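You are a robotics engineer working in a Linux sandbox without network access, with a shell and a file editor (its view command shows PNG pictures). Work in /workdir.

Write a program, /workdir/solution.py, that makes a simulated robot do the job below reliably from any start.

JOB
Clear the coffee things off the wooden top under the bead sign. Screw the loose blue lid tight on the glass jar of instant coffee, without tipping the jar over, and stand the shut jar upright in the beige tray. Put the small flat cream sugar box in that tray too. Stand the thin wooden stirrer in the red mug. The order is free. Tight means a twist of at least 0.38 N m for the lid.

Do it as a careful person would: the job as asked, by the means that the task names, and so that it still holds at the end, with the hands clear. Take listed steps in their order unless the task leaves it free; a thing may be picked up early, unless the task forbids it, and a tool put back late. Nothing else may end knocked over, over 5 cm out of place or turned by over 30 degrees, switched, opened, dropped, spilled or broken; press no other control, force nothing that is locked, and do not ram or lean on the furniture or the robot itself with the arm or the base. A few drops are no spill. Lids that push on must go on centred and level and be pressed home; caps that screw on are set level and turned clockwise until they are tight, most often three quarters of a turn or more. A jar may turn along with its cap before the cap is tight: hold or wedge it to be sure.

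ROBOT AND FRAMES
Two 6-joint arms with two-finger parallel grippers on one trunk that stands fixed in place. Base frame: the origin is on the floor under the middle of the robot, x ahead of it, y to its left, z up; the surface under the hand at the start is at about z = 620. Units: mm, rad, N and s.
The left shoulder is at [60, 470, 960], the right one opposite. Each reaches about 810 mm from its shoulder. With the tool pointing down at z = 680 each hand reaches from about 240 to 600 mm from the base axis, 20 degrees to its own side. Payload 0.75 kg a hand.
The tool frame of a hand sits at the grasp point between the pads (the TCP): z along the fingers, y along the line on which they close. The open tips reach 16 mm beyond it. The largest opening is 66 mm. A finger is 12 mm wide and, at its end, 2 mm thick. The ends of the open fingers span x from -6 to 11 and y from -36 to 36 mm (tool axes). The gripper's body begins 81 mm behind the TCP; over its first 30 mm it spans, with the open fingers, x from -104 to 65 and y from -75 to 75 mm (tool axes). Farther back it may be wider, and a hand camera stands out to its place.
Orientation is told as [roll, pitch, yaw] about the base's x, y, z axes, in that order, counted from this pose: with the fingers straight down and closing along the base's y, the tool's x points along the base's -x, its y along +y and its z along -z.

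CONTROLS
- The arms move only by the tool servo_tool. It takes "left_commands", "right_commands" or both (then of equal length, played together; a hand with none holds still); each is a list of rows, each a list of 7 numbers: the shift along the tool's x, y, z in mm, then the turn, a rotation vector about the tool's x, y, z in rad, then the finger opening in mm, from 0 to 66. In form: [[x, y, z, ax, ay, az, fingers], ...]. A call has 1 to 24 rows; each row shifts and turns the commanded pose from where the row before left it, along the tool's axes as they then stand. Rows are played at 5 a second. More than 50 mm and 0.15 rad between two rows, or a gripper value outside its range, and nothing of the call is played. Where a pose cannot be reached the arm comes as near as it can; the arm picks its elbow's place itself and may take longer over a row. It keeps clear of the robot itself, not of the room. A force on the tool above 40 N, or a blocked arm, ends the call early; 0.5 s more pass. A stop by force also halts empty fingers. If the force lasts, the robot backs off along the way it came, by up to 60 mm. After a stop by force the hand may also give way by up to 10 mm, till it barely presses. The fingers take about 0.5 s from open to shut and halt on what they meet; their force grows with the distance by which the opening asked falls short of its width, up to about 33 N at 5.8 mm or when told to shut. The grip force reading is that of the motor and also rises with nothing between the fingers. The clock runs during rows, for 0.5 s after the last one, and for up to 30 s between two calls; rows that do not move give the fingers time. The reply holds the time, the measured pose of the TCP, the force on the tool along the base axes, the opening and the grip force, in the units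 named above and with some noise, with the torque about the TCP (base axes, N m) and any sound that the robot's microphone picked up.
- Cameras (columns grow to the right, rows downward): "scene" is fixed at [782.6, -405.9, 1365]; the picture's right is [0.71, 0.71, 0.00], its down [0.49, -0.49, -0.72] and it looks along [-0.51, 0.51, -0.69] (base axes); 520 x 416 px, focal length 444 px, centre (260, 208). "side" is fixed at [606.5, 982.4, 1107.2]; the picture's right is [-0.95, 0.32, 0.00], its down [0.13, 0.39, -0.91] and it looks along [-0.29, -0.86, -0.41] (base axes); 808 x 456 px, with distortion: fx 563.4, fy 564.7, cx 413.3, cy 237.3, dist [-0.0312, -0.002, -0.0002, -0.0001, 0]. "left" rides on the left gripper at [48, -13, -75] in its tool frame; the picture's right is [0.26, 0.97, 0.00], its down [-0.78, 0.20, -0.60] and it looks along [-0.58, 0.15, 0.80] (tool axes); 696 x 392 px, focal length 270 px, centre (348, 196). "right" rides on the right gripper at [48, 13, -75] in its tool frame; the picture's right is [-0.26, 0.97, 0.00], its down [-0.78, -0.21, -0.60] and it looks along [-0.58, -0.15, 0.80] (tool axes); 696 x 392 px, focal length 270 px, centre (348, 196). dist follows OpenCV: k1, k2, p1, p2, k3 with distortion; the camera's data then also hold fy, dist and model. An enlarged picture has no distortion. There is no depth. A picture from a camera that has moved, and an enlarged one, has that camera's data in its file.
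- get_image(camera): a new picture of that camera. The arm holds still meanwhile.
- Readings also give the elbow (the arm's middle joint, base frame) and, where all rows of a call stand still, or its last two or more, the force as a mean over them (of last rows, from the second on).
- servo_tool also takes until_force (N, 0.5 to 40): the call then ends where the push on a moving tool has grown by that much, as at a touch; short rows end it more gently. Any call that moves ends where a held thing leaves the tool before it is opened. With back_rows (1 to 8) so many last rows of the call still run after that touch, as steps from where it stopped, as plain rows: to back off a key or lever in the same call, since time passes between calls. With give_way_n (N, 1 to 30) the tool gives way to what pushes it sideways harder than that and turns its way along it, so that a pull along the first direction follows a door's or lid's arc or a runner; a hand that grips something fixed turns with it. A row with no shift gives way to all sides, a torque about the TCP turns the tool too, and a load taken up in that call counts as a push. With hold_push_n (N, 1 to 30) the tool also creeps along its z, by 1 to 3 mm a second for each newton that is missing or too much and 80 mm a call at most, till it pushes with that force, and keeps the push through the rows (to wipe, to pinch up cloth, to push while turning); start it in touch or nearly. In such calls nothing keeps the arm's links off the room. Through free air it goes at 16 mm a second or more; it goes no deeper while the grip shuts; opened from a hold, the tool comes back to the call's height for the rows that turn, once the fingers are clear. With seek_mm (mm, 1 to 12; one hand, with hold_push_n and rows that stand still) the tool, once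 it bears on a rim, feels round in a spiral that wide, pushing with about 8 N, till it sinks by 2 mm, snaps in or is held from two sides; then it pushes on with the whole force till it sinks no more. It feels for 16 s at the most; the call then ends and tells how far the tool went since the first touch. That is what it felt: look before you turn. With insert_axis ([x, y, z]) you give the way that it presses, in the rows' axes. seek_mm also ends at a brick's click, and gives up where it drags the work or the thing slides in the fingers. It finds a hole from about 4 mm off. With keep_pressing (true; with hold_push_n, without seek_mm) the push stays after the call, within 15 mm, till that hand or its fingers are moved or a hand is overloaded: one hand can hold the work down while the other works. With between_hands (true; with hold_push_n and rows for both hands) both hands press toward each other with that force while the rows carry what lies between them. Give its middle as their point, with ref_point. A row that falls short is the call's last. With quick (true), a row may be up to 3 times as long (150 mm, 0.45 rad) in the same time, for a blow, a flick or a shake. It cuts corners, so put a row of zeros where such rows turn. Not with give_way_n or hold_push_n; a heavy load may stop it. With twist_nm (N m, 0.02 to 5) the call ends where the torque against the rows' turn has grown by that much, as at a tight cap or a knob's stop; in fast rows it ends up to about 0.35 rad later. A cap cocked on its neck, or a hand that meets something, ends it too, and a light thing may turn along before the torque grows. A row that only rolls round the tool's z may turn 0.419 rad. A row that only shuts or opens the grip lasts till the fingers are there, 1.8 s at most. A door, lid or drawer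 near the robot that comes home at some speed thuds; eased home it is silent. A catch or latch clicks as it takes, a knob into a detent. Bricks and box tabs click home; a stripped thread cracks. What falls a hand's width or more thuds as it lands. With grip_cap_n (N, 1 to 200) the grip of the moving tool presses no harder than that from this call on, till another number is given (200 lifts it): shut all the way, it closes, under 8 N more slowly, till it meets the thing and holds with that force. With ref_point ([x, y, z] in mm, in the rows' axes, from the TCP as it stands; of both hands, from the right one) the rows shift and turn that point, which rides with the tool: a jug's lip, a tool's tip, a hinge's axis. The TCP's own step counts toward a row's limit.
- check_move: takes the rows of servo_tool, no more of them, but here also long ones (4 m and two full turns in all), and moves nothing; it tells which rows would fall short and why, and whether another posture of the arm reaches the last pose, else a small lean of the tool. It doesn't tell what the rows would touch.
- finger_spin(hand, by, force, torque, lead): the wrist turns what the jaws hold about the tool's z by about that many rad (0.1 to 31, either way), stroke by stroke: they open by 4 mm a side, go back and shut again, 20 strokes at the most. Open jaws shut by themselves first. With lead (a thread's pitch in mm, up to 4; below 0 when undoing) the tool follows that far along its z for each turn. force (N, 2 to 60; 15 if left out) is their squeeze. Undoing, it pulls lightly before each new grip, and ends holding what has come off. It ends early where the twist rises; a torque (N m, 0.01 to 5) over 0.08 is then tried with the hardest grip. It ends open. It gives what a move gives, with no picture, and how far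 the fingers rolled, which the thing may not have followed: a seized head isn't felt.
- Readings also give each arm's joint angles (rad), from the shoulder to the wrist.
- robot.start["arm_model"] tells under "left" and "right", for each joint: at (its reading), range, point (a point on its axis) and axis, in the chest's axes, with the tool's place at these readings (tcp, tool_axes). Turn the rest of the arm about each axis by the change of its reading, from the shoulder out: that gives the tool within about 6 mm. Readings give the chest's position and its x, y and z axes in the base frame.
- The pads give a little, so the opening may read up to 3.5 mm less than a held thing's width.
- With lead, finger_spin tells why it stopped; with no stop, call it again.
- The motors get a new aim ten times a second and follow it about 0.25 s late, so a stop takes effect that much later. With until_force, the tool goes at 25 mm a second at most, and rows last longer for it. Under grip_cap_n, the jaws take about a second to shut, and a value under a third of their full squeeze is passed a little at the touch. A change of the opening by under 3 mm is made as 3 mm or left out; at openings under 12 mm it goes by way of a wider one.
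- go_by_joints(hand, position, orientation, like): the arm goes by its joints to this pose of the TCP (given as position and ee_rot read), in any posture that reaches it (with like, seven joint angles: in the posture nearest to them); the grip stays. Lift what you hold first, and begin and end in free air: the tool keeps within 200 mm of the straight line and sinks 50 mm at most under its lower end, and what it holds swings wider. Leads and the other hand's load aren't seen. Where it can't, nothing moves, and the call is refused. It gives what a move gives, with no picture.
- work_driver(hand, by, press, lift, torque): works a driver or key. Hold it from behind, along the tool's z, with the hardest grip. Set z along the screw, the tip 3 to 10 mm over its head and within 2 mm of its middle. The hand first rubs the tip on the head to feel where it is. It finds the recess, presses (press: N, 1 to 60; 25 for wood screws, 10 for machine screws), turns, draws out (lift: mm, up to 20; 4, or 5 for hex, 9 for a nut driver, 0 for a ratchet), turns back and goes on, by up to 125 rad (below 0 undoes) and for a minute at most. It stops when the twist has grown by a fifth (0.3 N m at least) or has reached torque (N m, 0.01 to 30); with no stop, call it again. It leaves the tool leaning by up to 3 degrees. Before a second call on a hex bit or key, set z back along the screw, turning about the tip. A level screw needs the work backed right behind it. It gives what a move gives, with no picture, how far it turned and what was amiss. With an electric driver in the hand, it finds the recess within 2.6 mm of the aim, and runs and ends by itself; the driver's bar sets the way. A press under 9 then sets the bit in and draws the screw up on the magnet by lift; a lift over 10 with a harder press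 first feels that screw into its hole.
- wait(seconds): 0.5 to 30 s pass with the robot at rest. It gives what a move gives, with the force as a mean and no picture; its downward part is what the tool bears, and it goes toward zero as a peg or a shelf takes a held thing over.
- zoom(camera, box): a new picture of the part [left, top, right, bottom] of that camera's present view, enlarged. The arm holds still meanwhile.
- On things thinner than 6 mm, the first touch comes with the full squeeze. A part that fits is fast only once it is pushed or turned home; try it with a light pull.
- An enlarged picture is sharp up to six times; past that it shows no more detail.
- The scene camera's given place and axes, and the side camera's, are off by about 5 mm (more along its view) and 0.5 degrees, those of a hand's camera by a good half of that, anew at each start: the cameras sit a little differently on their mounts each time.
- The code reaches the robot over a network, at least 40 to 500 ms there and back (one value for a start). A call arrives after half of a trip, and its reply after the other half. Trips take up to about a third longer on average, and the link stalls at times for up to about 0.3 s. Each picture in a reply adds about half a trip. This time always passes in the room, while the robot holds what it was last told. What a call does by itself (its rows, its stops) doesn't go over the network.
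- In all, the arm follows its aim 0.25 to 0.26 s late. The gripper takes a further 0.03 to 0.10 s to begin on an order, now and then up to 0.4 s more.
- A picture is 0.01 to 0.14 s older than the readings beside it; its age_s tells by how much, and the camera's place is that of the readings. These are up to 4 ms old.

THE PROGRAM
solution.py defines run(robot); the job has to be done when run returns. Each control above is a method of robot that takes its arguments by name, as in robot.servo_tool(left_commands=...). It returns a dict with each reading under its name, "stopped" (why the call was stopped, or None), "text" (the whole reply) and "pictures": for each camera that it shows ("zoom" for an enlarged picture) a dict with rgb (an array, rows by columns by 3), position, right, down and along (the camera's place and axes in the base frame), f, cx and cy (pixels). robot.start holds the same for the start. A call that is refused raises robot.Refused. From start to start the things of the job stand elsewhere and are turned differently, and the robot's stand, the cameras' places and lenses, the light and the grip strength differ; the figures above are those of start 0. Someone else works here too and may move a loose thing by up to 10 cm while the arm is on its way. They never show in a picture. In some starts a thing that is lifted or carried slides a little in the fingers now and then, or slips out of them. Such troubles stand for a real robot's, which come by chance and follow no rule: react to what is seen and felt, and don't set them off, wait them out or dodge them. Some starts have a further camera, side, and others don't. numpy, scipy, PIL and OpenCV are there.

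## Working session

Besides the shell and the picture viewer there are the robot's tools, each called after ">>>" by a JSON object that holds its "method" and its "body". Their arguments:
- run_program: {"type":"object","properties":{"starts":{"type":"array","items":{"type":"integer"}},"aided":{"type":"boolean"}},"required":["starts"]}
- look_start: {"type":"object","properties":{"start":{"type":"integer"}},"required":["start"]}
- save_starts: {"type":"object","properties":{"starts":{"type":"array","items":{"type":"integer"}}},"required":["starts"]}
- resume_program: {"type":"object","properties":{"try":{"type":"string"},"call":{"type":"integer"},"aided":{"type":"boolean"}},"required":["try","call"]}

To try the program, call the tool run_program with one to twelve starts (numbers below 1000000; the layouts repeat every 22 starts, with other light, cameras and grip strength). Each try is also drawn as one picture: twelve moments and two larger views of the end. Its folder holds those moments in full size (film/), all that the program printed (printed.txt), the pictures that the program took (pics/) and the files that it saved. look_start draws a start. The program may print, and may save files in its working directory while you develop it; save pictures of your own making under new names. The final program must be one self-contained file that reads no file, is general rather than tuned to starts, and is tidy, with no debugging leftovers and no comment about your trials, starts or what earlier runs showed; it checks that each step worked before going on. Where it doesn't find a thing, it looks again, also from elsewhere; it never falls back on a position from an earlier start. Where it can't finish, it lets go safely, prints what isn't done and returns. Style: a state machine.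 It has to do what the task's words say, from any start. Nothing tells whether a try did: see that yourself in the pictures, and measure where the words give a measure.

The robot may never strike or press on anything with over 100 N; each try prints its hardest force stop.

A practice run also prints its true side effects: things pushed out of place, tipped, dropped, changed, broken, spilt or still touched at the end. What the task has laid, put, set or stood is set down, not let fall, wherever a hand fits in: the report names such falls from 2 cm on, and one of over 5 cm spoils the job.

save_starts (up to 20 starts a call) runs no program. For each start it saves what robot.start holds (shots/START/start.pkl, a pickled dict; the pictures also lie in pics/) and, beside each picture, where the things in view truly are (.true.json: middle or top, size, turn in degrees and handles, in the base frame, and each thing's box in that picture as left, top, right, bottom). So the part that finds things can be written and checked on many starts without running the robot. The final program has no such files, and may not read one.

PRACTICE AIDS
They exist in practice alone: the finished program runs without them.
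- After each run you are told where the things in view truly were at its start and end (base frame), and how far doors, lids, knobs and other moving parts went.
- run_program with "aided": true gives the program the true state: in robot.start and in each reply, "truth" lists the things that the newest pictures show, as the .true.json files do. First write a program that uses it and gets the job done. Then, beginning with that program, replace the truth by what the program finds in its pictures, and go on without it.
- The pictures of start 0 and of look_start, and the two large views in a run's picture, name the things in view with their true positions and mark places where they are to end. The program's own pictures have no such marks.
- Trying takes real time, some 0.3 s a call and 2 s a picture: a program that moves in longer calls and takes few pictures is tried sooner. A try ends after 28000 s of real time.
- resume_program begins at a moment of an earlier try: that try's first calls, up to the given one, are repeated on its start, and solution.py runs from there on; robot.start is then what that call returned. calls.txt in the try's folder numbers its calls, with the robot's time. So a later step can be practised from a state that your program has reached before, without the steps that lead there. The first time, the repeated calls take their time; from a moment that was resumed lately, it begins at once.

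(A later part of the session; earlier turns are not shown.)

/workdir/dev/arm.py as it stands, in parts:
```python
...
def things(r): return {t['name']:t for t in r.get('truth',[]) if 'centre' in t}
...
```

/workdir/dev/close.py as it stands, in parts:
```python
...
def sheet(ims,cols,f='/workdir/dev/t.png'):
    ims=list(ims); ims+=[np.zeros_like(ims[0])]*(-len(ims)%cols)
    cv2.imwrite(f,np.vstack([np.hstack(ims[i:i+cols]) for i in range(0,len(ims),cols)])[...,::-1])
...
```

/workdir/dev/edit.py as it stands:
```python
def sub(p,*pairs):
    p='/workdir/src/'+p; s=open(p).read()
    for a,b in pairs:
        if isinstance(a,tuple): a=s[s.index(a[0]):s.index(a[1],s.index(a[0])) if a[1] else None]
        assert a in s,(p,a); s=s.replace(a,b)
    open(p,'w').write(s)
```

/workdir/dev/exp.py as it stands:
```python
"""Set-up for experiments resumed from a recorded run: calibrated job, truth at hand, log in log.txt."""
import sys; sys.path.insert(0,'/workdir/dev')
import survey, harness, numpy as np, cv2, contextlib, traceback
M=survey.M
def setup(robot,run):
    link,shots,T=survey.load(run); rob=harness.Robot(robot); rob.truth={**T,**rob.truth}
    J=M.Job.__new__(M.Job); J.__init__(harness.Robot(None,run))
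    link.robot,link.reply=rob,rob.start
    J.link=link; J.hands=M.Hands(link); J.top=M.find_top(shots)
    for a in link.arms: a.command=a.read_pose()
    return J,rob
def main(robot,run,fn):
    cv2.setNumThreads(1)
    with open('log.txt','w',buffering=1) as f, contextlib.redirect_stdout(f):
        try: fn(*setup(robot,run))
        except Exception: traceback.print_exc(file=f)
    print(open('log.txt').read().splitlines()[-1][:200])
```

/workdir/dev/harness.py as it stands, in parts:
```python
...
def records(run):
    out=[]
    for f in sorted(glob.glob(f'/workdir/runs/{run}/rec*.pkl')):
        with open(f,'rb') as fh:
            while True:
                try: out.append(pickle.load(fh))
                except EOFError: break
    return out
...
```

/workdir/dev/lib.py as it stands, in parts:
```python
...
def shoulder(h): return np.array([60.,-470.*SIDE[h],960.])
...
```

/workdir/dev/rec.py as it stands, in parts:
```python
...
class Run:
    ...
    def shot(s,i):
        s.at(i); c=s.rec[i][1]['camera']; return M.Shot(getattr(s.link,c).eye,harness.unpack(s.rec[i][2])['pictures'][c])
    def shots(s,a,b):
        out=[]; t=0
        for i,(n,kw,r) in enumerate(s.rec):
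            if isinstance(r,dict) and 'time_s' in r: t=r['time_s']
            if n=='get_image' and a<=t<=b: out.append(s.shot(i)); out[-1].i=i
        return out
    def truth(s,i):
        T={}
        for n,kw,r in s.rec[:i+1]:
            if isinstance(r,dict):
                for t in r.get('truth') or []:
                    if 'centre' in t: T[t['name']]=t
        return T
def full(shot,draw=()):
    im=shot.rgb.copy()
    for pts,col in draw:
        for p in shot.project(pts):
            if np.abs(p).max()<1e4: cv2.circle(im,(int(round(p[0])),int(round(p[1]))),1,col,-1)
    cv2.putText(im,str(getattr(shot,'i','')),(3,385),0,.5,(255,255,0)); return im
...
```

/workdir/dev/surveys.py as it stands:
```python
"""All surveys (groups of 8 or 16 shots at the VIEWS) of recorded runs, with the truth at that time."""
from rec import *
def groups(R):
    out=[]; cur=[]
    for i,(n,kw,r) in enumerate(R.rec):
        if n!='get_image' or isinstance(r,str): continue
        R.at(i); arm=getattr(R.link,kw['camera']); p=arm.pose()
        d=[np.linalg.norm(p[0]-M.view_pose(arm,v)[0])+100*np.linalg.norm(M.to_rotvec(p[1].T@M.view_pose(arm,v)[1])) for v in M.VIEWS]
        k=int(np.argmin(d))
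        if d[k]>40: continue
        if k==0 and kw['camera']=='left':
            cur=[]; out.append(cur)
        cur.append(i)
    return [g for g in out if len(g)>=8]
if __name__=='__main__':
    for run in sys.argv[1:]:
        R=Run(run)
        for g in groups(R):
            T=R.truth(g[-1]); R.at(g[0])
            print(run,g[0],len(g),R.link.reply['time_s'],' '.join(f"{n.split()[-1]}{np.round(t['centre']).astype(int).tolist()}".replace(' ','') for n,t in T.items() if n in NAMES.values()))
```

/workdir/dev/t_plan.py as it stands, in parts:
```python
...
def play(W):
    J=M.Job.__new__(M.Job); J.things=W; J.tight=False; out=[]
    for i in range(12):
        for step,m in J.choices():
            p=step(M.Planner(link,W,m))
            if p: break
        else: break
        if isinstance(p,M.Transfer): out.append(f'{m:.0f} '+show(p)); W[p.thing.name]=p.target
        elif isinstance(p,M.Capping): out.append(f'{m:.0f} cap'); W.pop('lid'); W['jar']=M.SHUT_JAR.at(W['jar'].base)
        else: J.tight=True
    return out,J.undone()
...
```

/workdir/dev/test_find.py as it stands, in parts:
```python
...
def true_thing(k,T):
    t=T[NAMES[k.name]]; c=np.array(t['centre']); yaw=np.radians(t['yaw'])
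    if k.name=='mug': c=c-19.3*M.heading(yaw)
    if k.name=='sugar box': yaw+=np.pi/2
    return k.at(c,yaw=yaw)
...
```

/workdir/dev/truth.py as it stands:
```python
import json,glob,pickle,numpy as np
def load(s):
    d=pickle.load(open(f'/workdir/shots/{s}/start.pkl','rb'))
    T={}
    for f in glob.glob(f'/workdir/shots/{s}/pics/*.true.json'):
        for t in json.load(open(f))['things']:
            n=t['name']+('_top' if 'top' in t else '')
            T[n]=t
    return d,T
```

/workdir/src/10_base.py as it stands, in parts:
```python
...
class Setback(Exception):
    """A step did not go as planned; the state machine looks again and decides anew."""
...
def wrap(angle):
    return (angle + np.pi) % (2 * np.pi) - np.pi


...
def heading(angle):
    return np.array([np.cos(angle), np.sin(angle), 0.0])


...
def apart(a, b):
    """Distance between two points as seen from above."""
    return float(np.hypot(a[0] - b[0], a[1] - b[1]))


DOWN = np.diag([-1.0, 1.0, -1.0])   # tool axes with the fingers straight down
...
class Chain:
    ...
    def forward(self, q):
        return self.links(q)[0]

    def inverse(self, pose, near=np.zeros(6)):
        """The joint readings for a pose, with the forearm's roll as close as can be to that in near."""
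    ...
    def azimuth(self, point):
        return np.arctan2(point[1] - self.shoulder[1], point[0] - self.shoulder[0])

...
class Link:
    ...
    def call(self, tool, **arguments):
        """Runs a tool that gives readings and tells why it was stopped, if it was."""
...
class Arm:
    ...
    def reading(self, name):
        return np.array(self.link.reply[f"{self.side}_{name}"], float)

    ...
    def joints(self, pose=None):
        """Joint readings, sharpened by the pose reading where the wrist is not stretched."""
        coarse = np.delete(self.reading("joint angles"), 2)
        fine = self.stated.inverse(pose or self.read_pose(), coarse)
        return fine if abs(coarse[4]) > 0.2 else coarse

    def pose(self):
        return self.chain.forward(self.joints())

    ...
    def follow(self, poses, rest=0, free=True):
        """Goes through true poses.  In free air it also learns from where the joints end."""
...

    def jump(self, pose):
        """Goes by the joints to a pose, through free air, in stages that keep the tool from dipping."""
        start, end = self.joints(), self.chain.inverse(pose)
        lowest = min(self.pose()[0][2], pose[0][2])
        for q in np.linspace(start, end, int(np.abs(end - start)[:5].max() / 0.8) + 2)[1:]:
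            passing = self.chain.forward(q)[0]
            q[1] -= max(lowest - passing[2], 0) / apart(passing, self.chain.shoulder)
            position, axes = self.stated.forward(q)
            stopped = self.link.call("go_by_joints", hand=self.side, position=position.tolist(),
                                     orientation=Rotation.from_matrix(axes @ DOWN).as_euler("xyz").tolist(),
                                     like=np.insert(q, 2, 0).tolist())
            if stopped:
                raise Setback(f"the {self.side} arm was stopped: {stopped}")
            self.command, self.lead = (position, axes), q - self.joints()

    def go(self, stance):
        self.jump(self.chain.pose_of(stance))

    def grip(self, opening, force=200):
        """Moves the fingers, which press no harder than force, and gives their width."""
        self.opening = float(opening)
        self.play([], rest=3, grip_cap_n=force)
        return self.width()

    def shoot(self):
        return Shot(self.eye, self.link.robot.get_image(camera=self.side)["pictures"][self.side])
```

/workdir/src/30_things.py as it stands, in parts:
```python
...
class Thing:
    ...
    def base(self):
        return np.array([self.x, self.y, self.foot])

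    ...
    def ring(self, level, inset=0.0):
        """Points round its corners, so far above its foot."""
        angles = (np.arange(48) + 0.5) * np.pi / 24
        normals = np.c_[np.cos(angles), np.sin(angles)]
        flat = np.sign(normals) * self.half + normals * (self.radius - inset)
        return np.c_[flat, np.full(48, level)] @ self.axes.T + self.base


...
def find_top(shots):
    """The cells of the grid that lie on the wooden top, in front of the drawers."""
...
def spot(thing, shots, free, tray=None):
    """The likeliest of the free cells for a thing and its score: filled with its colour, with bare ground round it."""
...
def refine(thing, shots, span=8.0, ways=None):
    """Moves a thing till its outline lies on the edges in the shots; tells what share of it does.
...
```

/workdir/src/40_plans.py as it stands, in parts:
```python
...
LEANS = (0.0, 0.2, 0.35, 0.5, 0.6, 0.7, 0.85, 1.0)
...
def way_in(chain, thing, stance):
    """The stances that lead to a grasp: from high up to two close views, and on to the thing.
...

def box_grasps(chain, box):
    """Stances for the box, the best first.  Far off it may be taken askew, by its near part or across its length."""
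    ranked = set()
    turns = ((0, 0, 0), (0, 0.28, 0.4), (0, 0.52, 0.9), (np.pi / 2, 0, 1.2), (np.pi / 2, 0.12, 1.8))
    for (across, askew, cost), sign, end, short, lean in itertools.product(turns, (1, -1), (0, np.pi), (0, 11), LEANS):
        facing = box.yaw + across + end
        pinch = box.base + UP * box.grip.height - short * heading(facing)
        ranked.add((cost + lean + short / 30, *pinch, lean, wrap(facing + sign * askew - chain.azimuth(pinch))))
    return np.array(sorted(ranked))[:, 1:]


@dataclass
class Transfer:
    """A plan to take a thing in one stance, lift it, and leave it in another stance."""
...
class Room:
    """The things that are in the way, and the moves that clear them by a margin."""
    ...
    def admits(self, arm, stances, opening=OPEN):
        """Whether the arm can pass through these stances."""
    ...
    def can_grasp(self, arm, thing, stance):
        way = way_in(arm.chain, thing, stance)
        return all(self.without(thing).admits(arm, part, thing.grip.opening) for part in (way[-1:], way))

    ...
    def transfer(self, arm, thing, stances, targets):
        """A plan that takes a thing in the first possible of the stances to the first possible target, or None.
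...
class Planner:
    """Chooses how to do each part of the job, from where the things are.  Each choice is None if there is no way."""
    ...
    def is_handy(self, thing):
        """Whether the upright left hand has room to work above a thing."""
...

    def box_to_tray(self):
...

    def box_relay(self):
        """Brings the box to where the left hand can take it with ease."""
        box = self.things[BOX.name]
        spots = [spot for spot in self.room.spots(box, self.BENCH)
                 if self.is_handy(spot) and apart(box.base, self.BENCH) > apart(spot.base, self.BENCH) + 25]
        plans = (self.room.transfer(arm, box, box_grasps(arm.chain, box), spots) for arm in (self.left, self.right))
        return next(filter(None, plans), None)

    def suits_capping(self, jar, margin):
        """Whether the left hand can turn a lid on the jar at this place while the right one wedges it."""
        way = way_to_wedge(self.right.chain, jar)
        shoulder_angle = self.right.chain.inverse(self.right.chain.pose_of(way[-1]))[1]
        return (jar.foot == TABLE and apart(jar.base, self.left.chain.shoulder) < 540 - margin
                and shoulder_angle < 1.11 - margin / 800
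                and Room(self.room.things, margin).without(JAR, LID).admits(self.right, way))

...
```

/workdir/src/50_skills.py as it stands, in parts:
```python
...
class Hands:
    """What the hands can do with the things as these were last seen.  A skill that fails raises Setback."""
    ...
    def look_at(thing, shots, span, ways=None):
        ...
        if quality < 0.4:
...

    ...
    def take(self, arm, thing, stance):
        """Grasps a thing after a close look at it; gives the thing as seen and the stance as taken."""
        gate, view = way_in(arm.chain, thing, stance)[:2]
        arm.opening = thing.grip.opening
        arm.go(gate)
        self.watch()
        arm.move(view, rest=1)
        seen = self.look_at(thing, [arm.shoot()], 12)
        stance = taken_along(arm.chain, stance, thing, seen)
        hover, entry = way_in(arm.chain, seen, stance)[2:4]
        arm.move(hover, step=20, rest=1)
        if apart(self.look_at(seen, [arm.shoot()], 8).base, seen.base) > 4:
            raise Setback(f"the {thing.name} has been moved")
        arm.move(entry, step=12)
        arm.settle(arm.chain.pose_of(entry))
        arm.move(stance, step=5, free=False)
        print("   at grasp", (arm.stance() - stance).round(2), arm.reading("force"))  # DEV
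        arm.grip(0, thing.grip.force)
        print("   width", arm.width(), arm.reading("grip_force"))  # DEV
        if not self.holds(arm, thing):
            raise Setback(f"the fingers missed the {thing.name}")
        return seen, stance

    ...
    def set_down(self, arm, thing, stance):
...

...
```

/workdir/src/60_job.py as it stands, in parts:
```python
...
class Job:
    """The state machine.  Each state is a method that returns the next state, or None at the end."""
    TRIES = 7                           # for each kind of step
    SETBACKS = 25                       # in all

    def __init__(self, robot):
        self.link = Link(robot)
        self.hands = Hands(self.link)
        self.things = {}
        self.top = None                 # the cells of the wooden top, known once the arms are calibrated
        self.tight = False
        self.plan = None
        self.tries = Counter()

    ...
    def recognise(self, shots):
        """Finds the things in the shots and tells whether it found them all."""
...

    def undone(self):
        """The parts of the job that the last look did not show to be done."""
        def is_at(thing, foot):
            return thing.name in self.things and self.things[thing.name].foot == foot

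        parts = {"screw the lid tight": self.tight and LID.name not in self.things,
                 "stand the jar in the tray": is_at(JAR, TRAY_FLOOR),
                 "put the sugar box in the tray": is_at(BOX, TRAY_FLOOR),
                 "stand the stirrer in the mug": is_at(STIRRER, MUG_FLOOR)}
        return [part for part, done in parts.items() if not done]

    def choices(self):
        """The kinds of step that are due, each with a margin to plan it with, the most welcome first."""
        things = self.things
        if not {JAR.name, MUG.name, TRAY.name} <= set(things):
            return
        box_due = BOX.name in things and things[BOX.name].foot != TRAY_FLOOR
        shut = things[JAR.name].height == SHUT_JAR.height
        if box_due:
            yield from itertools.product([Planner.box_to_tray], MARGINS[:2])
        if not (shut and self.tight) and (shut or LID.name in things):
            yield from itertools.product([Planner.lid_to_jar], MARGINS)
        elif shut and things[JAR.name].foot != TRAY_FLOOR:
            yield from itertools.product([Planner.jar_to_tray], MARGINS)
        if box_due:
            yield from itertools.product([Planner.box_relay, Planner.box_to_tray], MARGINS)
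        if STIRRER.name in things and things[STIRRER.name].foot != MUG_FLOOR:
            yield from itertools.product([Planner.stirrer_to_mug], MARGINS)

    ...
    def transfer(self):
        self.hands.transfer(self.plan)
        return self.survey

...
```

```bash
cd /workdir/dev && python - <<'EOF'
from survey import *
import glob
for p in sorted(glob.glob('/workdir/runs/04[34]_*')):
    run=os.path.basename(p); rec=harness.records(run); last=None
    for i,(nm,kw,r) in enumerate(rec):
        if nm=='go_by_joints' and isinstance(r,dict) and kw['hand']=='right' and r['right_grip_width']<10:
            print(run,i,np.delete(last['right_joint angles'],2),'->',np.delete(kw['like'],2),np.round(kw['position']),'miss %.2f'%np.abs(np.array(r['right_joint angles'])-kw['like']).max())
        if isinstance(r,dict) and 'left_position' in r: last=r
EOF
cat > e_jump.py <<'EOF'
from exp import *
def fn(J,rob):
    L,R=J.link.arms
    def go(q,like=True):
        q=np.array(q,float); p,a=R.stated.forward(q)
        try:
            J.link.call('go_by_joints',hand='right',position=p.tolist(),orientation=M.Rotation.from_matrix(a@M.DOWN).as_euler('xyz').tolist(),**({'like':np.insert(q,2,0).tolist()} if like else {}))
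            print('  ok ',q,p.round(0),'->',np.delete(R.reading('joint angles'),2)); return True
        except M.Setback as e: print('  REF',q,p.round(0),e); return False
    A=[0.73,0.23,1.83,-0.16,0.55,-0.42]; B=np.array([0.55,0.49,1.7,-0.02,-0.21,-0.01])
    go(A)
    for d in ([0,0,0,0,0,0],[0,0,0,0,-0.2,0],[0,0,0,0,0.42,0],[0,-0.15,0,0,0,0],[0,-0.2,0.3,0,0,0],[0.2,0,0,0,0,0],[0,0,0,0.3,0,0]):
        if go(B+d): go(A)
    if go(B,False): go(A)
    for t in (.33,.66,1): go(A+(B-A)*t)
EOF
cat > ../solution.py <<'EOF'
import sys; sys.path.insert(0,'/workdir/dev')
import exp, e_jump
def run(robot):
    exp.main(robot,'044_start7',e_jump.fn)
EOF
```

```text
043_start2 341 [ 0.64  0.38  1.51 -0.22  1.49 -0.82] -> [ 0.64  0.37  1.52 -0.22  1.49 -0.82] [ 410. -265.  934.] miss 0.01
043_start2 381 [ 0.64  0.38  1.5  -0.22  1.5  -0.83] -> [ 0.64  0.37  1.51 -0.23  1.49 -0.82] [ 412. -264.  934.] miss 0.00
043_start4 417 [ 0.36  0.32  1.61 -0.16  1.54 -0.45] -> [ 0.43  0.31  1.67 -0.09  0.69 -0.23] [ 533. -265.  930.] miss 0.01
043_start4 418 [ 0.43  0.32  1.67 -0.1   0.7  -0.23] -> [ 0.5   0.48  1.73 -0.02 -0.16 -0.02] [ 595. -176.  930.] miss 0.02
044_start1 443 [ 0.68  0.45  1.36 -0.03  1.49 -0.06] -> [ 0.69  0.42  1.48 -0.03  0.85 -0.05] [ 477. -133.  928.] miss 0.03
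044_start1 444 [ 0.69  0.45  1.48 -0.03  0.86 -0.05] -> [ 0.69  0.47  1.6  -0.03  0.2  -0.04] [526. -85. 927.] miss 0.01
044_start1 445 [ 0.69  0.48  1.6  -0.04  0.22 -0.03] -> [ 0.7   0.57  1.72 -0.02 -0.44 -0.03] [542. -64. 926.] miss 0.01
044_start15 346 [0.65 0.45 1.4  0.23 1.59 0.72] -> [ 0.82  0.58  1.25 -0.48  1.05  1.07] [ 503. -116.  928.] miss 0.01
044_start15 347 [ 0.81  0.58  1.26 -0.47  1.06  1.06] -> [ 0.98  0.82  1.09 -1.19  0.51  1.42] [522.  56. 929.] miss 0.01
044_start3 742 [ 0.89  0.09  1.93 -0.31  1.29 -0.83] -> [ 0.72  0.22  1.81 -0.17  0.54 -0.42] [ 447. -152.  937.] miss 0.01
044_start3 746 [ 0.61  0.28  1.68  0.23  0.8  -0.72] -> [ 0.9   0.08  1.95 -0.31  1.28 -0.83] [ 307. -254.  934.] miss 0.04
044_start3 858 [ 0.88  0.09  1.94 -0.31  1.28 -0.84] -> [ 0.72  0.22  1.82 -0.17  0.54 -0.42] [ 448. -155.  937.] miss 0.01
044_start5 373 [0.6  0.   1.99 0.08 1.11 0.53] -> [0.67 0.02 2.13 0.33 0.35 0.26] [ 392. -182.  936.] miss 0.02
044_start5 374 [0.66 0.03 2.12 0.31 0.36 0.27] -> [ 0.73  0.14  2.26  0.57 -0.41 -0.01] [ 442. -184.  935.] miss 0.01
044_start5 375 [ 0.73  0.14  2.26  0.57 -0.39 -0.  ] -> [ 0.8   0.32  2.4   0.82 -1.16 -0.27] [ 450. -261.  932.] miss 0.01
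044_start6 459 [ 0.55  0.56  1.18  0.06  1.37 -0.01] -> [ 0.61  0.5   1.39  0.06  0.66 -0.02] [ 542. -127.  934.] miss 0.05
044_start6 460 [ 0.61  0.55  1.39  0.05  0.67 -0.02] -> [ 0.66  0.52  1.61  0.06 -0.05 -0.03] [558. -83. 936.] miss 0.04
044_start6 461 [ 0.66  0.55  1.6   0.09 -0.04 -0.07] -> [ 0.72  0.59  1.82  0.05 -0.76 -0.05] [529. -70. 937.] miss 0.02
```

>>> {"method": "resume_program", "body": {"try": "044_start7", "call": 208}}

```text
start 7: the program ran to its end; ended at 280 s after 20 calls; force stops 0; side effects: none; picture: runs/047_start7/film.png
truly, at the start (base frame, mm): coffee jar middle [359.0, 121.0, 701.0], turned -57.0 degrees; wooden stirrer middle [363.0, -198.0, 622.0], turned -90.0 degrees; staff mug0 top [487.0, -182.0, 626.0], turned 106.0 degrees; finished work tray top [455.0, 340.0, 622.0], turned 85.0 degrees; sugar box middle [559.0, 120.0, 626.0], turned 110.0 degrees; finished work tray middle [455.0, 340.0, 640.0], turned 85.0 degrees; lid middle [360.0, 10.0, 633.0], turned -90.0 degrees; mug middle [482.0, -164.0, 668.0], turned 106.0 degrees
truly, at the end (base frame, mm): coffee jar middle [377.0, 110.0, 701.0], turned -72.0 degrees; wooden stirrer middle [363.0, -198.0, 622.0], turned -90.0 degrees; staff mug0 top [487.0, -182.0, 626.0], turned 106.0 degrees; finished work tray top [455.0, 340.0, 622.0], turned 85.0 degrees; sugar box middle [457.0, 273.0, 630.0], turned 104.0 degrees; letter T bead middle [836.0, -150.0, 859.0], turned -62.0 degrees; letter U bead middle [836.0, -213.0, 859.0], turned -98.0 degrees; letter T bead middle [836.0, -116.0, 859.0], turned -98.0 degrees; letter U bead middle [836.0, -247.0, 859.0], turned -62.0 degrees; letter S bead middle [836.0, -53.0, 859.0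], turned -62.0 degrees; letter N bead middle [836.0, -150.0, 786.0], turned -62.0 degrees; letter T bead middle [869.0, -150.0, 859.0], turned -89.0 degrees; letter O bead middle [836.0, -213.0, 786.0], turned -98.0 degrees; letter N bead middle [836.0, -116.0, 786.0], turned -98.0 degrees; letter U bead middle [869.0, -213.0, 859.0], turned -53.0 degrees; letter T bead middle [869.0, -116.0, 859.0], turned -53.0 degrees
truly, parts that move: capsule machine crank turns from 0 (shut) to 1110 (open) degrees: 0 at the start, 0 to 0 on the way, 0 at the end; second top third small parts cabinet drawer slides from 0 (shut) to 125 (open) mm: 0 at the start, 0 to 0 on the way, 0 at the end; second top right small parts cabinet drawer slides from 0 (shut) to 125 (open) mm: 0 at the start, 0 to 0 on the way, 0 at the end
  ok  [ 0.55  0.49  1.7  -0.02 -0.21 -0.01] [ 590. -144.  943.] -> [ 0.55  0.5   1.71 -0.01 -0.2  -0.03]
```

```bash
cd /workdir && cut -c1-200 runs/047_start7/log.txt
```

```text
  ok  [ 0.73  0.23  1.83 -0.16  0.55 -0.42] [ 439. -153.  926.] -> [ 0.73  0.23  1.84 -0.15  0.56 -0.43]
  ok  [ 0.55  0.49  1.7  -0.02 -0.21 -0.01] [ 590. -144.  943.] -> [ 0.55  0.5   1.71 -0.02 -0.2  -0.01]
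  ok  [ 0.73  0.23  1.83 -0.16  0.55 -0.42] [ 439. -153.  926.] -> [ 0.73  0.27  1.83 -0.17  0.55 -0.41]
  ok  [ 0.55  0.49  1.7  -0.02 -0.41 -0.01] [ 599. -137.  981.] -> [ 0.55  0.5   1.71 -0.01 -0.4  -0.02]
  ok  [ 0.73  0.23  1.83 -0.16  0.55 -0.42] [ 439. -153.  926.] -> [ 0.73  0.27  1.83 -0.17  0.55 -0.41]
  ok  [ 0.55  0.49  1.7  -0.02  0.21 -0.01] [ 549. -171.  875.] -> [ 0.55  0.49  1.71 -0.02  0.22 -0.01]
  ok  [ 0.73  0.23  1.83 -0.16  0.55 -0.42] [ 439. -153.  926.] -> [ 0.73  0.27  1.83 -0.15  0.55 -0.42]
  ok  [ 0.55  0.34  1.7  -0.02 -0.21 -0.01] [ 586. -147. 1036.] -> [ 0.55  0.35  1.71 -0.01 -0.2  -0.02]
  ok  [ 0.73  0.23  1.83 -0.16  0.55 -0.42] [ 439. -153.  926.] -> [ 0.73  0.27  1.83 -0.16  0.55 -0.41]
  ok  [ 0.55  0.29  2.   -0.02 -0.21 -0.01] [ 523. -185.  935.] -> [ 0.55  0.29  2.   -0.   -0.2  -0.03]
  ok  [ 0.73  0.23  1.83 -0.16  0.55 -0.42] [ 439. -153.  926.] -> [ 0.73  0.27  1.84 -0.16  0.54 -0.42]
  ok  [ 0.75  0.49  1.7  -0.02 -0.21 -0.01] [514. -46. 943.] -> [ 0.75  0.5   1.71  0.   -0.19 -0.03]
  ok  [ 0.73  0.23  1.83 -0.16  0.55 -0.42] [ 439. -153.  926.] -> [ 0.73  0.27  1.83 -0.16  0.55 -0.42]
  ok  [ 0.55  0.49  1.7   0.28 -0.21 -0.01] [ 595. -155.  942.] -> [ 0.55  0.5   1.71  0.28 -0.2  -0.01]
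  ok  [ 0.73  0.23  1.83 -0.16  0.55 -0.42] [ 439. -153.  926.] -> [ 0.73  0.27  1.82 -0.16  0.55 -0.42]
  ok  [ 0.55  0.49  1.7  -0.02 -0.21 -0.01] [ 590. -144.  943.] -> [ 0.55  0.5   1.71 -0.   -0.2  -0.03]
  ok  [ 0.73  0.23  1.83 -0.16  0.55 -0.42] [ 439. -153.  926.] -> [ 0.73  0.27  1.83 -0.17  0.54 -0.42]
  ok  [ 0.67  0.32  1.79 -0.11  0.3  -0.28] [ 490. -137.  927.] -> [ 0.67  0.32  1.8  -0.11  0.31 -0.3 ]
  ok  [ 0.61  0.4   1.74 -0.07  0.05 -0.15] [ 541. -134.  933.] -> [ 0.61  0.41  1.75 -0.04  0.07 -0.18]
  ok  [ 0.55  0.49  1.7  -0.02 -0.21 -0.01] [ 590. -144.  943.] -> [ 0.55  0.5   1.71 -0.01 -0.2  -0.03]
```

```bash
cd /workdir/dev && grep -h 'look stirrer' ../runs/04[34]*/log.txt | sed 's/watch [a-z]* \[[0-9 .]*\]//g; s/  */ /g; s/tilt.*//' | paste -sd' ' ; grep -h 'look sugar' ../runs/04[34]*/log.txt | sed 's/watch [a-z]* \[[0-9 .]*\]//g; s/  */ /g; s/tilt.*//; s/look sugar box//' | paste -sd' '; rm -f t.png; python - <<'EOF'
from surveys import *
ims=[]
for run,a,b in (('044_start3',1397,1412),('044_start1',542,570)):
    R=Run(run); S=[s for s in R.shots(a,b) if s.eye.arm.side=='right']; print([s.i for s in S])
    for s in S[1:3]:
        T=R.truth(s.i); st=true_thing(M.STIRRER,T); print(s.i,st.base,st.yaw); ims.append(full(s,[(st.ring(4),(0,255,0))]))
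sheet(ims,2)
EOF
```

```text
 look stirrer q 1.00 d [ 0.2 -0.2 0. ]   look stirrer q 1.00 d [0.2 1.6 0. ]   look stirrer q 1.00 d [0. 0.4 0. ]   look stirrer q 1.00 d [0.4 0.7 0. ]   look stirrer q 1.00 d [-0.2 0.7 0. ]   look stirrer q 0.00 d [-9.8 -9.8 0. ]   look stirrer q 1.00 d [-0.2 0.2 0. ]   look stirrer q 0.93 d [-0.4 0.3 0. ]   look stirrer q 1.00 d [0.7 0.2 0. ]   look stirrer q 1.00 d [-0.4 -0.1 0. ]   look stirrer q 1.00 d [0.7 4.2 0. ]   look stirrer q 0.92 d [0. 0.1 0. ]   look stirrer q 1.00 d [0.9 3.8 0. ]   look stirrer q 0.84 d [ 1.3 -5.8 0. ]   look stirrer q 1.00 d [0.7 3.1 0. ]   look stirrer q 0.94 d [ 0.4 -1.5 0. ]   look stirrer q 1.00 d [ 0.7 -0.2 0. ]   look stirrer q 0.78 d [0.1 0.1 0. ]   look stirrer q 1.00 d [1.1 1.1 0. ]   look stirrer q 0.97 d [-2.2 -1.3 0. ]   look stirrer q 1.00 d [0.2 0. 0. ]   look stirrer q 0.85 d [1.3 0.9 0. ] 
  q 0.95 d [ 0. -0.7 0. ]    q 0.97 d [-0.2 0.7 0. ]    q 0.93 d [0.2 1.1 0. ]    q 0.96 d [0.4 0.2 0. ]    q 0.97 d [0. 0.2 0. ]    q 0.97 d [-0.7 0. 0. ]    q 0.01 d [ 1.8 -8.7 0. ]    q 0.90 d [ 0.7 -1.3 0. ]    q 0.59 d [-1.3 1. 0. ]    q 0.97 d [0. 0.9 0. ]    q 0.80 d [0.4 0. 0. ]    q 0.98 d [ 0.2 -1.6 0. ]    q 0.82 d [-1.2 1.5 0. ]    q 0.97 d [-0.2 0. 0. ]    q 0.75 d [0.1 0.7 0. ]    q 0.93 d [0. 0.4 0. ]    q 0.78 d [-0.1 -0.3 0. ]    q 0.95 d [-0.2 1.3 0. ]    q 0.75 d [0.1 0.3 0. ]    q 0.99 d [ 0.2 -0.4 0. ]    q 0.93 d [-0.1 0.6 0. ]    q 0.98 d [ 0. -0.4 0. ]    q 0.76 d [-0.3 0.3 0. ] 
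[797, 799, 801]
799 [ 323. -324.  620.] 1.8151424220741028
801 [ 323. -324.  620.] 1.8151424220741028
[360, 364, 368, 376]
364 [ 384. -304.  620.] -2.600540585471551
368 [ 384. -304.  620.] -2.600540585471551
```

View /workdir/dev/t.png

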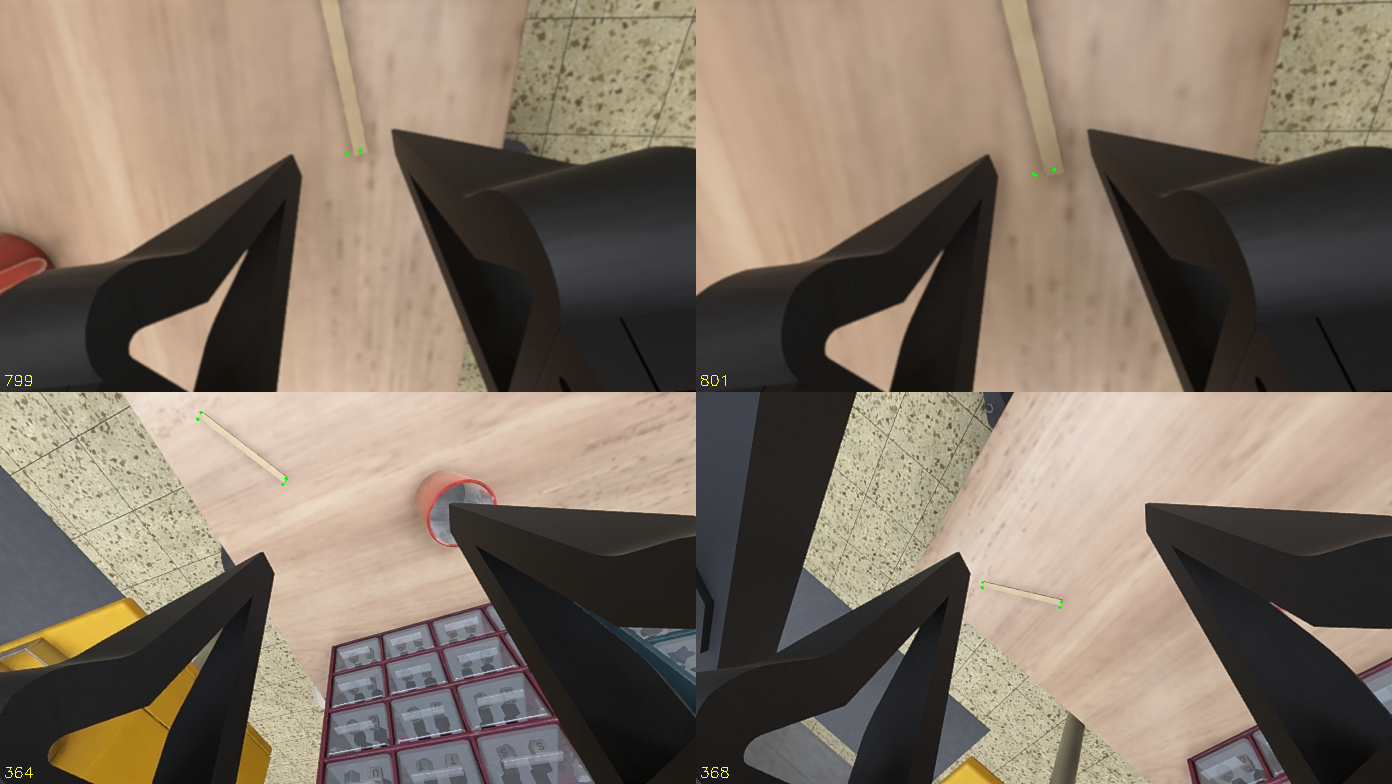

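```bash
cd /workdir/dev && python - <<'EOF'
from edit import sub
sub('10_base.py',
(('    def jump(','    def go('),'''    def jump(self, pose):
        """Goes by the joints to a pose, through free air, in stages that keep the tool from dipping."""
        start, end = self.joints(), self.chain.inverse(pose)
        lowest = min(self.pose()[0][2], pose[0][2])
        for q in np.linspace(start, end, int(np.abs(end - start)[:5].max() / 0.8) + 2)[1:]:
            passing = self.chain.forward(q)[0]
            q[1] -= max(lowest - passing[2], 0) / apart(passing, self.chain.shoulder)
            position, axes = self.stated.forward(q)
            try:
                stopped = self.link.call("go_by_joints", hand=self.side, position=position.tolist(),
                                         orientation=Rotation.from_matrix(axes @ DOWN).as_euler("xyz").tolist(),
                                         like=np.insert(q, 2, 0).tolist())
            except Setback:
                self.follow([self.chain.forward(step) for step in np.linspace(self.joints(), q, 13)[1:]], rest=1)
                continue
            if stopped:
                raise Setback(f"the {self.side} arm was stopped: {stopped}")
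            self.command, self.lead = (position, axes), q - self.joints()

'''))
sub('50_skills.py',
('''        if apart(self.look_at(seen, [arm.shoot()], 8).base, seen.base) > 4:
''','''        if abs((self.look_at(seen, [arm.shoot()], 8).base - seen.base) @ arm.pose()[1][:, 1]) > 4:
'''))
EOF
cat > t_box.py <<'EOF'
from surveys import *
import io,contextlib
for run in sys.argv[1:]:
  R=Run(run); G=groups(R); J=M.Job.__new__(M.Job); J.hands=M.Hands(R.link); J.top=M.find_top(R.survey)
  for g in (G[0],G[-1]):
    with contextlib.redirect_stdout(io.StringIO()): J.recognise([R.shot(i) for i in g[:8]])
    b=J.things['sugar box']; ch=R.link.left.chain; tb=true_thing(M.BOX,R.truth(g[-1]))
    print(run,b.base.round(),tb.base,'dist %.0f'%M.apart(b.base,ch.shoulder),'yaw rel %.2f'%(M.wrap(2*(b.yaw-ch.azimuth(b.base)))/2),ch.offset.round(3),ch.shoulder.round(1),(ch.stand[:2,2]*1e3).round(1))
    for m in M.MARGINS:
        P=M.Planner(R.link,J.things,m); S=M.box_grasps(ch,b)
        reach=[s for s in S if M.Room([],m).admits(R.link.left,[s])]
        ok=[s for s in reach if P.room.can_grasp(R.link.left,b,s)]
        p=P.box_to_tray(); p2=P.box_relay()
        print('  ',m,len(reach),len(ok),reach[:1],p and p.pick,p2 and p2.pick)
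EOF
python t_box.py 044_start15 044_start0
```

```text
044_start15 [604. 160. 620.] [594. 161. 620.] dist 625 yaw rel 0.89 [-0.01 -0.   -0.    0.01 -0.05  0.03] [ 60.  468.5 959.2] [1.3 1.6]
   24.0 2 0 [array([593.48, 155.48, 629.5 ,   0.6 ,   0.38])] None None
   12.0 3 0 [array([603.72, 159.5 , 629.5 ,   0.7 ,   0.37])] None None
   4.0 6 0 [array([603.72, 159.5 , 629.5 ,   0.6 ,   0.37])] None None
044_start15 [604. 160. 620.] [594. 161. 620.] dist 625 yaw rel 0.90 [-0.01 -0.   -0.    0.01 -0.05  0.03] [ 60.  468.5 959.2] [1.3 1.6]
   24.0 2 0 [array([593.37, 155.67, 629.5 ,   0.6 ,   0.4 ])] None None
   12.0 3 0 [array([603.55, 159.83, 629.5 ,   0.7 ,   0.38])] None None
   4.0 6 0 [array([603.55, 159.83, 629.5 ,   0.6 ,   0.38])] None None
044_start0 [617. 192. 620.] [619. 189. 620.] dist 623 yaw rel 1.46 [-0.01  0.    0.    0.02  0.01 -0.05] [ 60.1 470.9 959.4] [-4.   0.1]
   24.0 14 9 [array([617.37, 191.65, 629.5 ,   0.6 ,  -0.11])] [608.15 197.66 629.5    0.5   -0.12] [608.15 197.66 629.5    0.5   -0.12]
   12.0 17 12 [array([617.37, 191.65, 629.5 ,   0.5 ,  -0.11])] [617.37 191.65 629.5    0.5   -0.11] [617.37 191.65 629.5    0.5   -0.11]
   4.0 19 14 [array([617.37, 191.65, 629.5 ,   0.5 ,  -0.11])] [617.37 191.65 629.5    0.5   -0.11] [617.37 191.65 629.5    0.5   -0.11]
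044_start0 [612. 117. 620.] [613. 114. 620.] dist 656 yaw rel -1.51 [-0.01  0.    0.    0.02  0.01 -0.05] [ 60.1 470.9 959.4] [-4.   0.1]
   24.0 0 0 [] None None
   12.0 0 0 [] None None
   4.0 0 0 [] None None
```

```bash
cd /workdir/dev && rm -f t.png && python - <<'EOF'
from surveys import *
import io,contextlib
R=Run('044_start15'); G=groups(R); J=M.Job.__new__(M.Job); J.hands=M.Hands(R.link); J.top=M.find_top(R.survey)
S=[R.shot(i) for i in G[0][:8]]
with contextlib.redirect_stdout(io.StringIO()): J.recognise(S)
T=R.truth(G[0][-1]); print(T['mug'],T['sugar box'],J.things['mug'].base,J.things['handle'].base,J.things['handle'].yaw)
b=J.things['sugar box']; L=R.link.left; ch=L.chain
for s in [s for s in M.box_grasps(ch,b) if M.Room([],4).admits(L,[s])]:
    way=M.way_in(ch,b,s)
    print(s,[M.Room([],4).admits(L,[w]) for w in way],[n for n,t in J.things.items() if t is not b and not M.Room([t],4).admits(L,way[-1:])])
sheet([full(s) for s in S[:2]],2)
EOF
python - <<'EOF'
import sys; sys.path.insert(0,'/workdir/dev')
import truth, numpy as np
for s in range(22):
    d,T=truth.load(s); b=T['sugar box']; c=np.array(b['centre'][:2]); v=c-[60,470]; az=np.arctan2(v[1],v[0])
    print(s,c,'L %.0f R %.0f'%(np.linalg.norm(v),np.linalg.norm(c-[60,-470])),'rel %.2f'%(((np.radians(b['yaw'])+np.pi/2-az)+np.pi/2)%np.pi-np.pi/2),'mug %.0f'%np.linalg.norm(c-T['mug']['centre'][:2]),end=' | ')
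EOF
```

```text
{'name': 'mug', 'centre': [495.0, 56.0, 668.0], 'size': [117.0, 78.0, 95.0], 'yaw': -155.0, 'tilt': 0, 'foot_top_z': [620.0, 715.0], 'handles': [[449.0, 34.0, 674.0]]} {'name': 'sugar box', 'centre': [594.0, 161.0, 626.0], 'size': [40.0, 60.0, 12.0], 'yaw': 112.0, 'tilt': 0, 'foot_top_z': [620.0, 632.0]} [522.91  62.23 620.  ] [469.35  42.74 620.  ] 3.490658503988659
[603.72 159.5  629.5    0.6    0.37] [True, True, True, True, True] ['mug']
[603.72 159.5  629.5    0.7    0.37] [True, True, True, True, True] ['mug']
[593.48 155.48 629.5    0.5    0.38] [True, True, True, True, True] ['mug']
[593.48 155.48 629.5    0.6    0.38] [True, True, True, True, True] ['mug']
[593.48 155.48 629.5    0.7    0.38] [True, True, True, True, True] ['mug']
[593.48 155.48 629.5    0.85   0.38] [True, True, True, True, True] ['mug']
0 [619. 189.] L 626 R 864 rel 1.44 mug 326 | 1 [445.  -9.] L 615 R 601 rel 0.95 mug 129 | 2 [516.  97.] L 589 R 728 rel -1.06 mug 251 | 3 [411. 107.] L 505 R 675 rel 0.71 mug 316 | 4 [488. -57.] L 679 R 595 rel -0.42 mug 162 | 5 [506.  61.] L 605 R 693 rel -0.36 mug 313 | 6 [485. 128.] L 546 R 734 rel -0.88 mug 204 | 7 [559. 120.] L 610 R 773 rel 0.96 mug 294 | 8 [606. 177.] L 620 R 847 rel -0.99 mug 340 | 9 [446.   6.] L 604 R 613 rel 0.77 mug 189 | 10 [ 541. -117.] L 759 R 597 rel 0.59 mug 146 | 11 [ 593. -173.] L 835 R 610 rel 0.30 mug 161 | 12 [413.  37.] L 559 R 618 rel 0.87 mug 208 | 13 [565. 122.] L 613 R 778 rel -1.30 mug 331 | 14 [547. 150.] L 583 R 788 rel 0.01 mug 233 | 15 [594. 161.] L 617 R 827 rel 0.91 mug 144 | 16 [459.  55.] L 576 R 659 rel 0.94 mug 204 | 17 [483.  47.] L 598 R 668 rel 1.29 mug 352 | 18 [464.  41.] L 589 R 651 rel 1.34 mug 172 | 19 [512.  80.] L 597 R 712 rel -0.14 mug 184 | 20 [453. 112.] L 532 R 702 rel 1.11 mug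 244 | 21 [451. -56.] L 655 R 569 rel -1.04 mug 107 | 
```

View /workdir/dev/t.png

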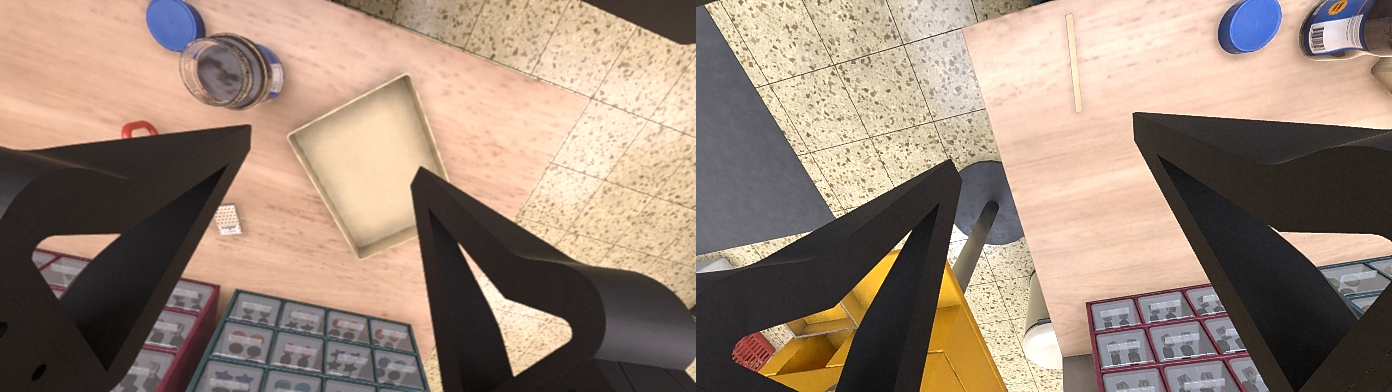

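```bash
cd /workdir/dev && python - <<'EOF'
from edit import sub
sub('40_plans.py',
(('def box_grasps(','@dataclass\nclass Transfer'),'''def box_grasps(chain, box, by_edge=False):
    """Stances for the box, the best first.  Far off it may be taken askew, by its near part or across its length."""
    ranked = set()
    turns = ((0, 0, 0), (0, 0.28, 0.4), (0, 0.52, 0.9), (1, 0, 1.2), (1, 0.12, 1.8), (0, 0.68, 2.0))
    for (across, askew, cost), sign, end, lean in itertools.product(turns, (1, -1), (0, np.pi), LEANS):
        facing = box.yaw + across * np.pi / 2 + end
        for short in (0, 11, box.half[across] - 2) if by_edge else (0, 11):
            pinch = box.base + UP * box.grip.height - short * heading(facing)
            swing = wrap(facing + sign * askew - chain.azimuth(pinch))
            ranked.add((cost + lean + (short / 18) ** 2, *pinch, lean, swing))
    return np.array(sorted(ranked))[:, 1:]


'''),
(('    def box_relay(','    def suits_capping('),'''    def box_relay(self):
        """Brings the box, if need be by its very edge, to where the left hand can take it with ease."""
        box = self.things[BOX.name]
        spots = [replace(spot, radius=box.radius) for spot in self.room.spots(replace(box, radius=16), self.BENCH)
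                 if self.is_handy(spot) and apart(box.base, self.BENCH) > apart(spot.base, self.BENCH) + 25]
        plans = (self.room.transfer(arm, box, box_grasps(arm.chain, box, by_edge), spots)
                 for by_edge in (False, True) for arm in (self.left, self.right))
        return next(filter(None, plans), None)

'''))
sub('60_job.py',
('    TRIES = 7 ','    TRIES = 12'),
('''        self.tight = False
        self.plan''','''        self.tight = False
        self.set_down = set()           # the things that were last let go at rest, not in a slip
        self.plan'''),
(('    def undone(','    def choices('),'''    def is_stowed(self, thing, foot):
        return thing.name in self.set_down and thing.name in self.things and self.things[thing.name].foot == foot

    def undone(self):
        """The parts of the job that the last look did not show to be done."""
        shut = JAR.name in self.things and self.things[JAR.name].height == SHUT_JAR.height
        parts = {"screw the lid tight": shut and self.tight,
                 "stand the jar in the tray": self.is_stowed(JAR, TRAY_FLOOR),
                 "put the sugar box in the tray": self.is_stowed(BOX, TRAY_FLOOR),
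                 "stand the stirrer in the mug": self.is_stowed(STIRRER, MUG_FLOOR)}
        return [part for part, done in parts.items() if not done]

'''),
('BOX.name in things and things[BOX.name].foot != TRAY_FLOOR','BOX.name in things and not self.is_stowed(BOX, TRAY_FLOOR)'),
('elif shut and things[JAR.name].foot != TRAY_FLOOR:','elif shut and not self.is_stowed(JAR, TRAY_FLOOR):'),
('''        self.hands.transfer(self.plan)
''','''        self.set_down.discard(self.plan.thing.name)
        self.hands.transfer(self.plan)
        self.set_down.add(self.plan.thing.name)
'''))
EOF
sed -i 's/J.tight=False; out=\[\]/J.tight=False; J.set_down={"jar","sugar box","stirrer"}; out=[]/' t_plan.py
python t_box.py 044_start15 044_start0 | cut -c1-200
python - <<'EOF'
from surveys import *
import io,contextlib
for s in (0,1,3,5,6,7,8,9,10,11,15):
    R=Run(f'044_start{s}'); J=M.Job.__new__(M.Job); J.hands=M.Hands(R.link); J.top=M.find_top(R.survey); line=''
    for g in groups(R)[:3]:
        T=R.truth(g[-1]); S=[R.shot(i) for i in g[:8]]
        if T['lid']['centre'][2]>700: continue
        with contextlib.redirect_stdout(io.StringIO()): J.recognise(S)
        off=J.things['lid'].base-true_thing(M.LID,T).base; tj=true_thing(M.JAR,T).base+off; j=J.things['jar']
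        q,k=M.refine(j,S,12); line+=f' | {(j.base-tj)[:2].round(0)} q{q:.2f} {(k.base-tj)[:2].round(0)}'
    print(s,line)
EOF
```

```text
044_start15 [604. 160. 620.] [594. 161. 620.] dist 625 yaw rel 0.89 [-0.01 -0.   -0.    0.01 -0.05  0.03] [ 60.  468.5 959.2] [1.3 1.6]
   24.0 7 0 [array([593.48, 155.48, 629.5 ,   0.6 ,   0.38])] None None
   12.0 9 0 [array([603.72, 159.5 , 629.5 ,   0.7 ,   0.37])] None None
   4.0 13 2 [array([603.72, 159.5 , 629.5 ,   0.6 ,   0.37])] [603.72 159.5  629.5    0.5    0.21] [603.72 159.5  629.5    0.5    0.21]
044_start15 [604. 160. 620.] [594. 161. 620.] dist 625 yaw rel 0.90 [-0.01 -0.   -0.    0.01 -0.05  0.03] [ 60.  468.5 959.2] [1.3 1.6]
   24.0 8 0 [array([593.37, 155.67, 629.5 ,   0.6 ,   0.4 ])] None None
   12.0 10 0 [array([603.55, 159.83, 629.5 ,   0.7 ,   0.38])] None [597.12 175.57 629.5    0.6   -0.56]
   4.0 14 3 [array([603.55, 159.83, 629.5 ,   0.6 ,   0.38])] [603.55 159.83 629.5    0.7    0.22] [603.55 159.83 629.5    0.7    0.22]
044_start0 [617. 192. 620.] [619. 189. 620.] dist 623 yaw rel 1.46 [-0.01  0.    0.    0.02  0.01 -0.05] [ 60.1 470.9 959.4] [-4.   0.1]
   24.0 14 9 [array([617.37, 191.65, 629.5 ,   0.6 ,  -0.11])] [608.15 197.66 629.5    0.5   -0.12] [608.15 197.66 629.5    0.5   -0.12]
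   12.0 17 12 [array([617.37, 191.65, 629.5 ,   0.5 ,  -0.11])] [617.37 191.65 629.5    0.5   -0.11] [617.37 191.65 629.5    0.5   -0.11]
   4.0 19 14 [array([617.37, 191.65, 629.5 ,   0.5 ,  -0.11])] [617.37 191.65 629.5    0.5   -0.11] [617.37 191.65 629.5    0.5   -0.11]
044_start0 [612. 117. 620.] [613. 114. 620.] dist 656 yaw rel -1.51 [-0.01  0.    0.    0.02  0.01 -0.05] [ 60.1 470.9 959.4] [-4.   0.1]
   24.0 0 0 [] None None
   12.0 0 0 [] None None
   4.0 0 0 [] None None
0  | [ 2. -2.] q0.11 [-2. -0.] | [ 2. -5.] q0.14 [-2. -0.] | [ 2. -4.] q0.20 [0. 1.]
1  | [-1. -3.] q0.14 [-2. -1.] | [ 2. -4.] q0.20 [-2.  0.] | [ 4. -5.] q0.18 [-0. -1.]
3  | [ 3. -1.] q0.37 [2. 1.] | [ 2. -1.] q0.16 [1. 0.] | [ 2. -3.] q0.13 [ 2. -0.]
5  | [3. 1.] q0.11 [ 4. 14.] | [3. 1.] q0.03 [1. 8.] | [ 4. -3.] q0.15 [ 2. -0.]
6  | [ 2. -6.] q0.19 [-0. -0.] | [ 5. -5.] q0.14 [-0. -0.] | [ 4. -8.] q0.18 [-0. -0.]
7  | [ 2. -5.] q0.10 [-0. -0.] | [ 2. -6.] q0.16 [-1. -0.] | [ 3. -3.] q0.23 [-1. -1.]
8  | [ 2. -3.] q0.24 [-2.  1.] | [-1. -6.] q0.24 [-2.  0.] | [ 2. -3.] q0.26 [-2.  1.]
9  | [ 3. -3.] q0.25 [ 1. -1.] | [ 4. -8.] q0.21 [0. 0.] | [  5. -10.] q0.19 [ 1. -0.]
10  | [3. 6.] q0.39 [-1.  1.] | [2. 4.] q0.38 [-1.  1.] | [3. 4.] q0.36 [-0.  1.]
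11  | [3. 4.] q0.20 [0. 0.] | [3. 4.] q0.21 [-0.  0.] | [1. 4.] q0.23 [0. 1.]
15  | [4. 2.] q0.21 [0. 0.] | [ 4. -3.] q0.30 [ 0. -1.] | [ 6. -1.] q0.26 [ 0. -1.]
```

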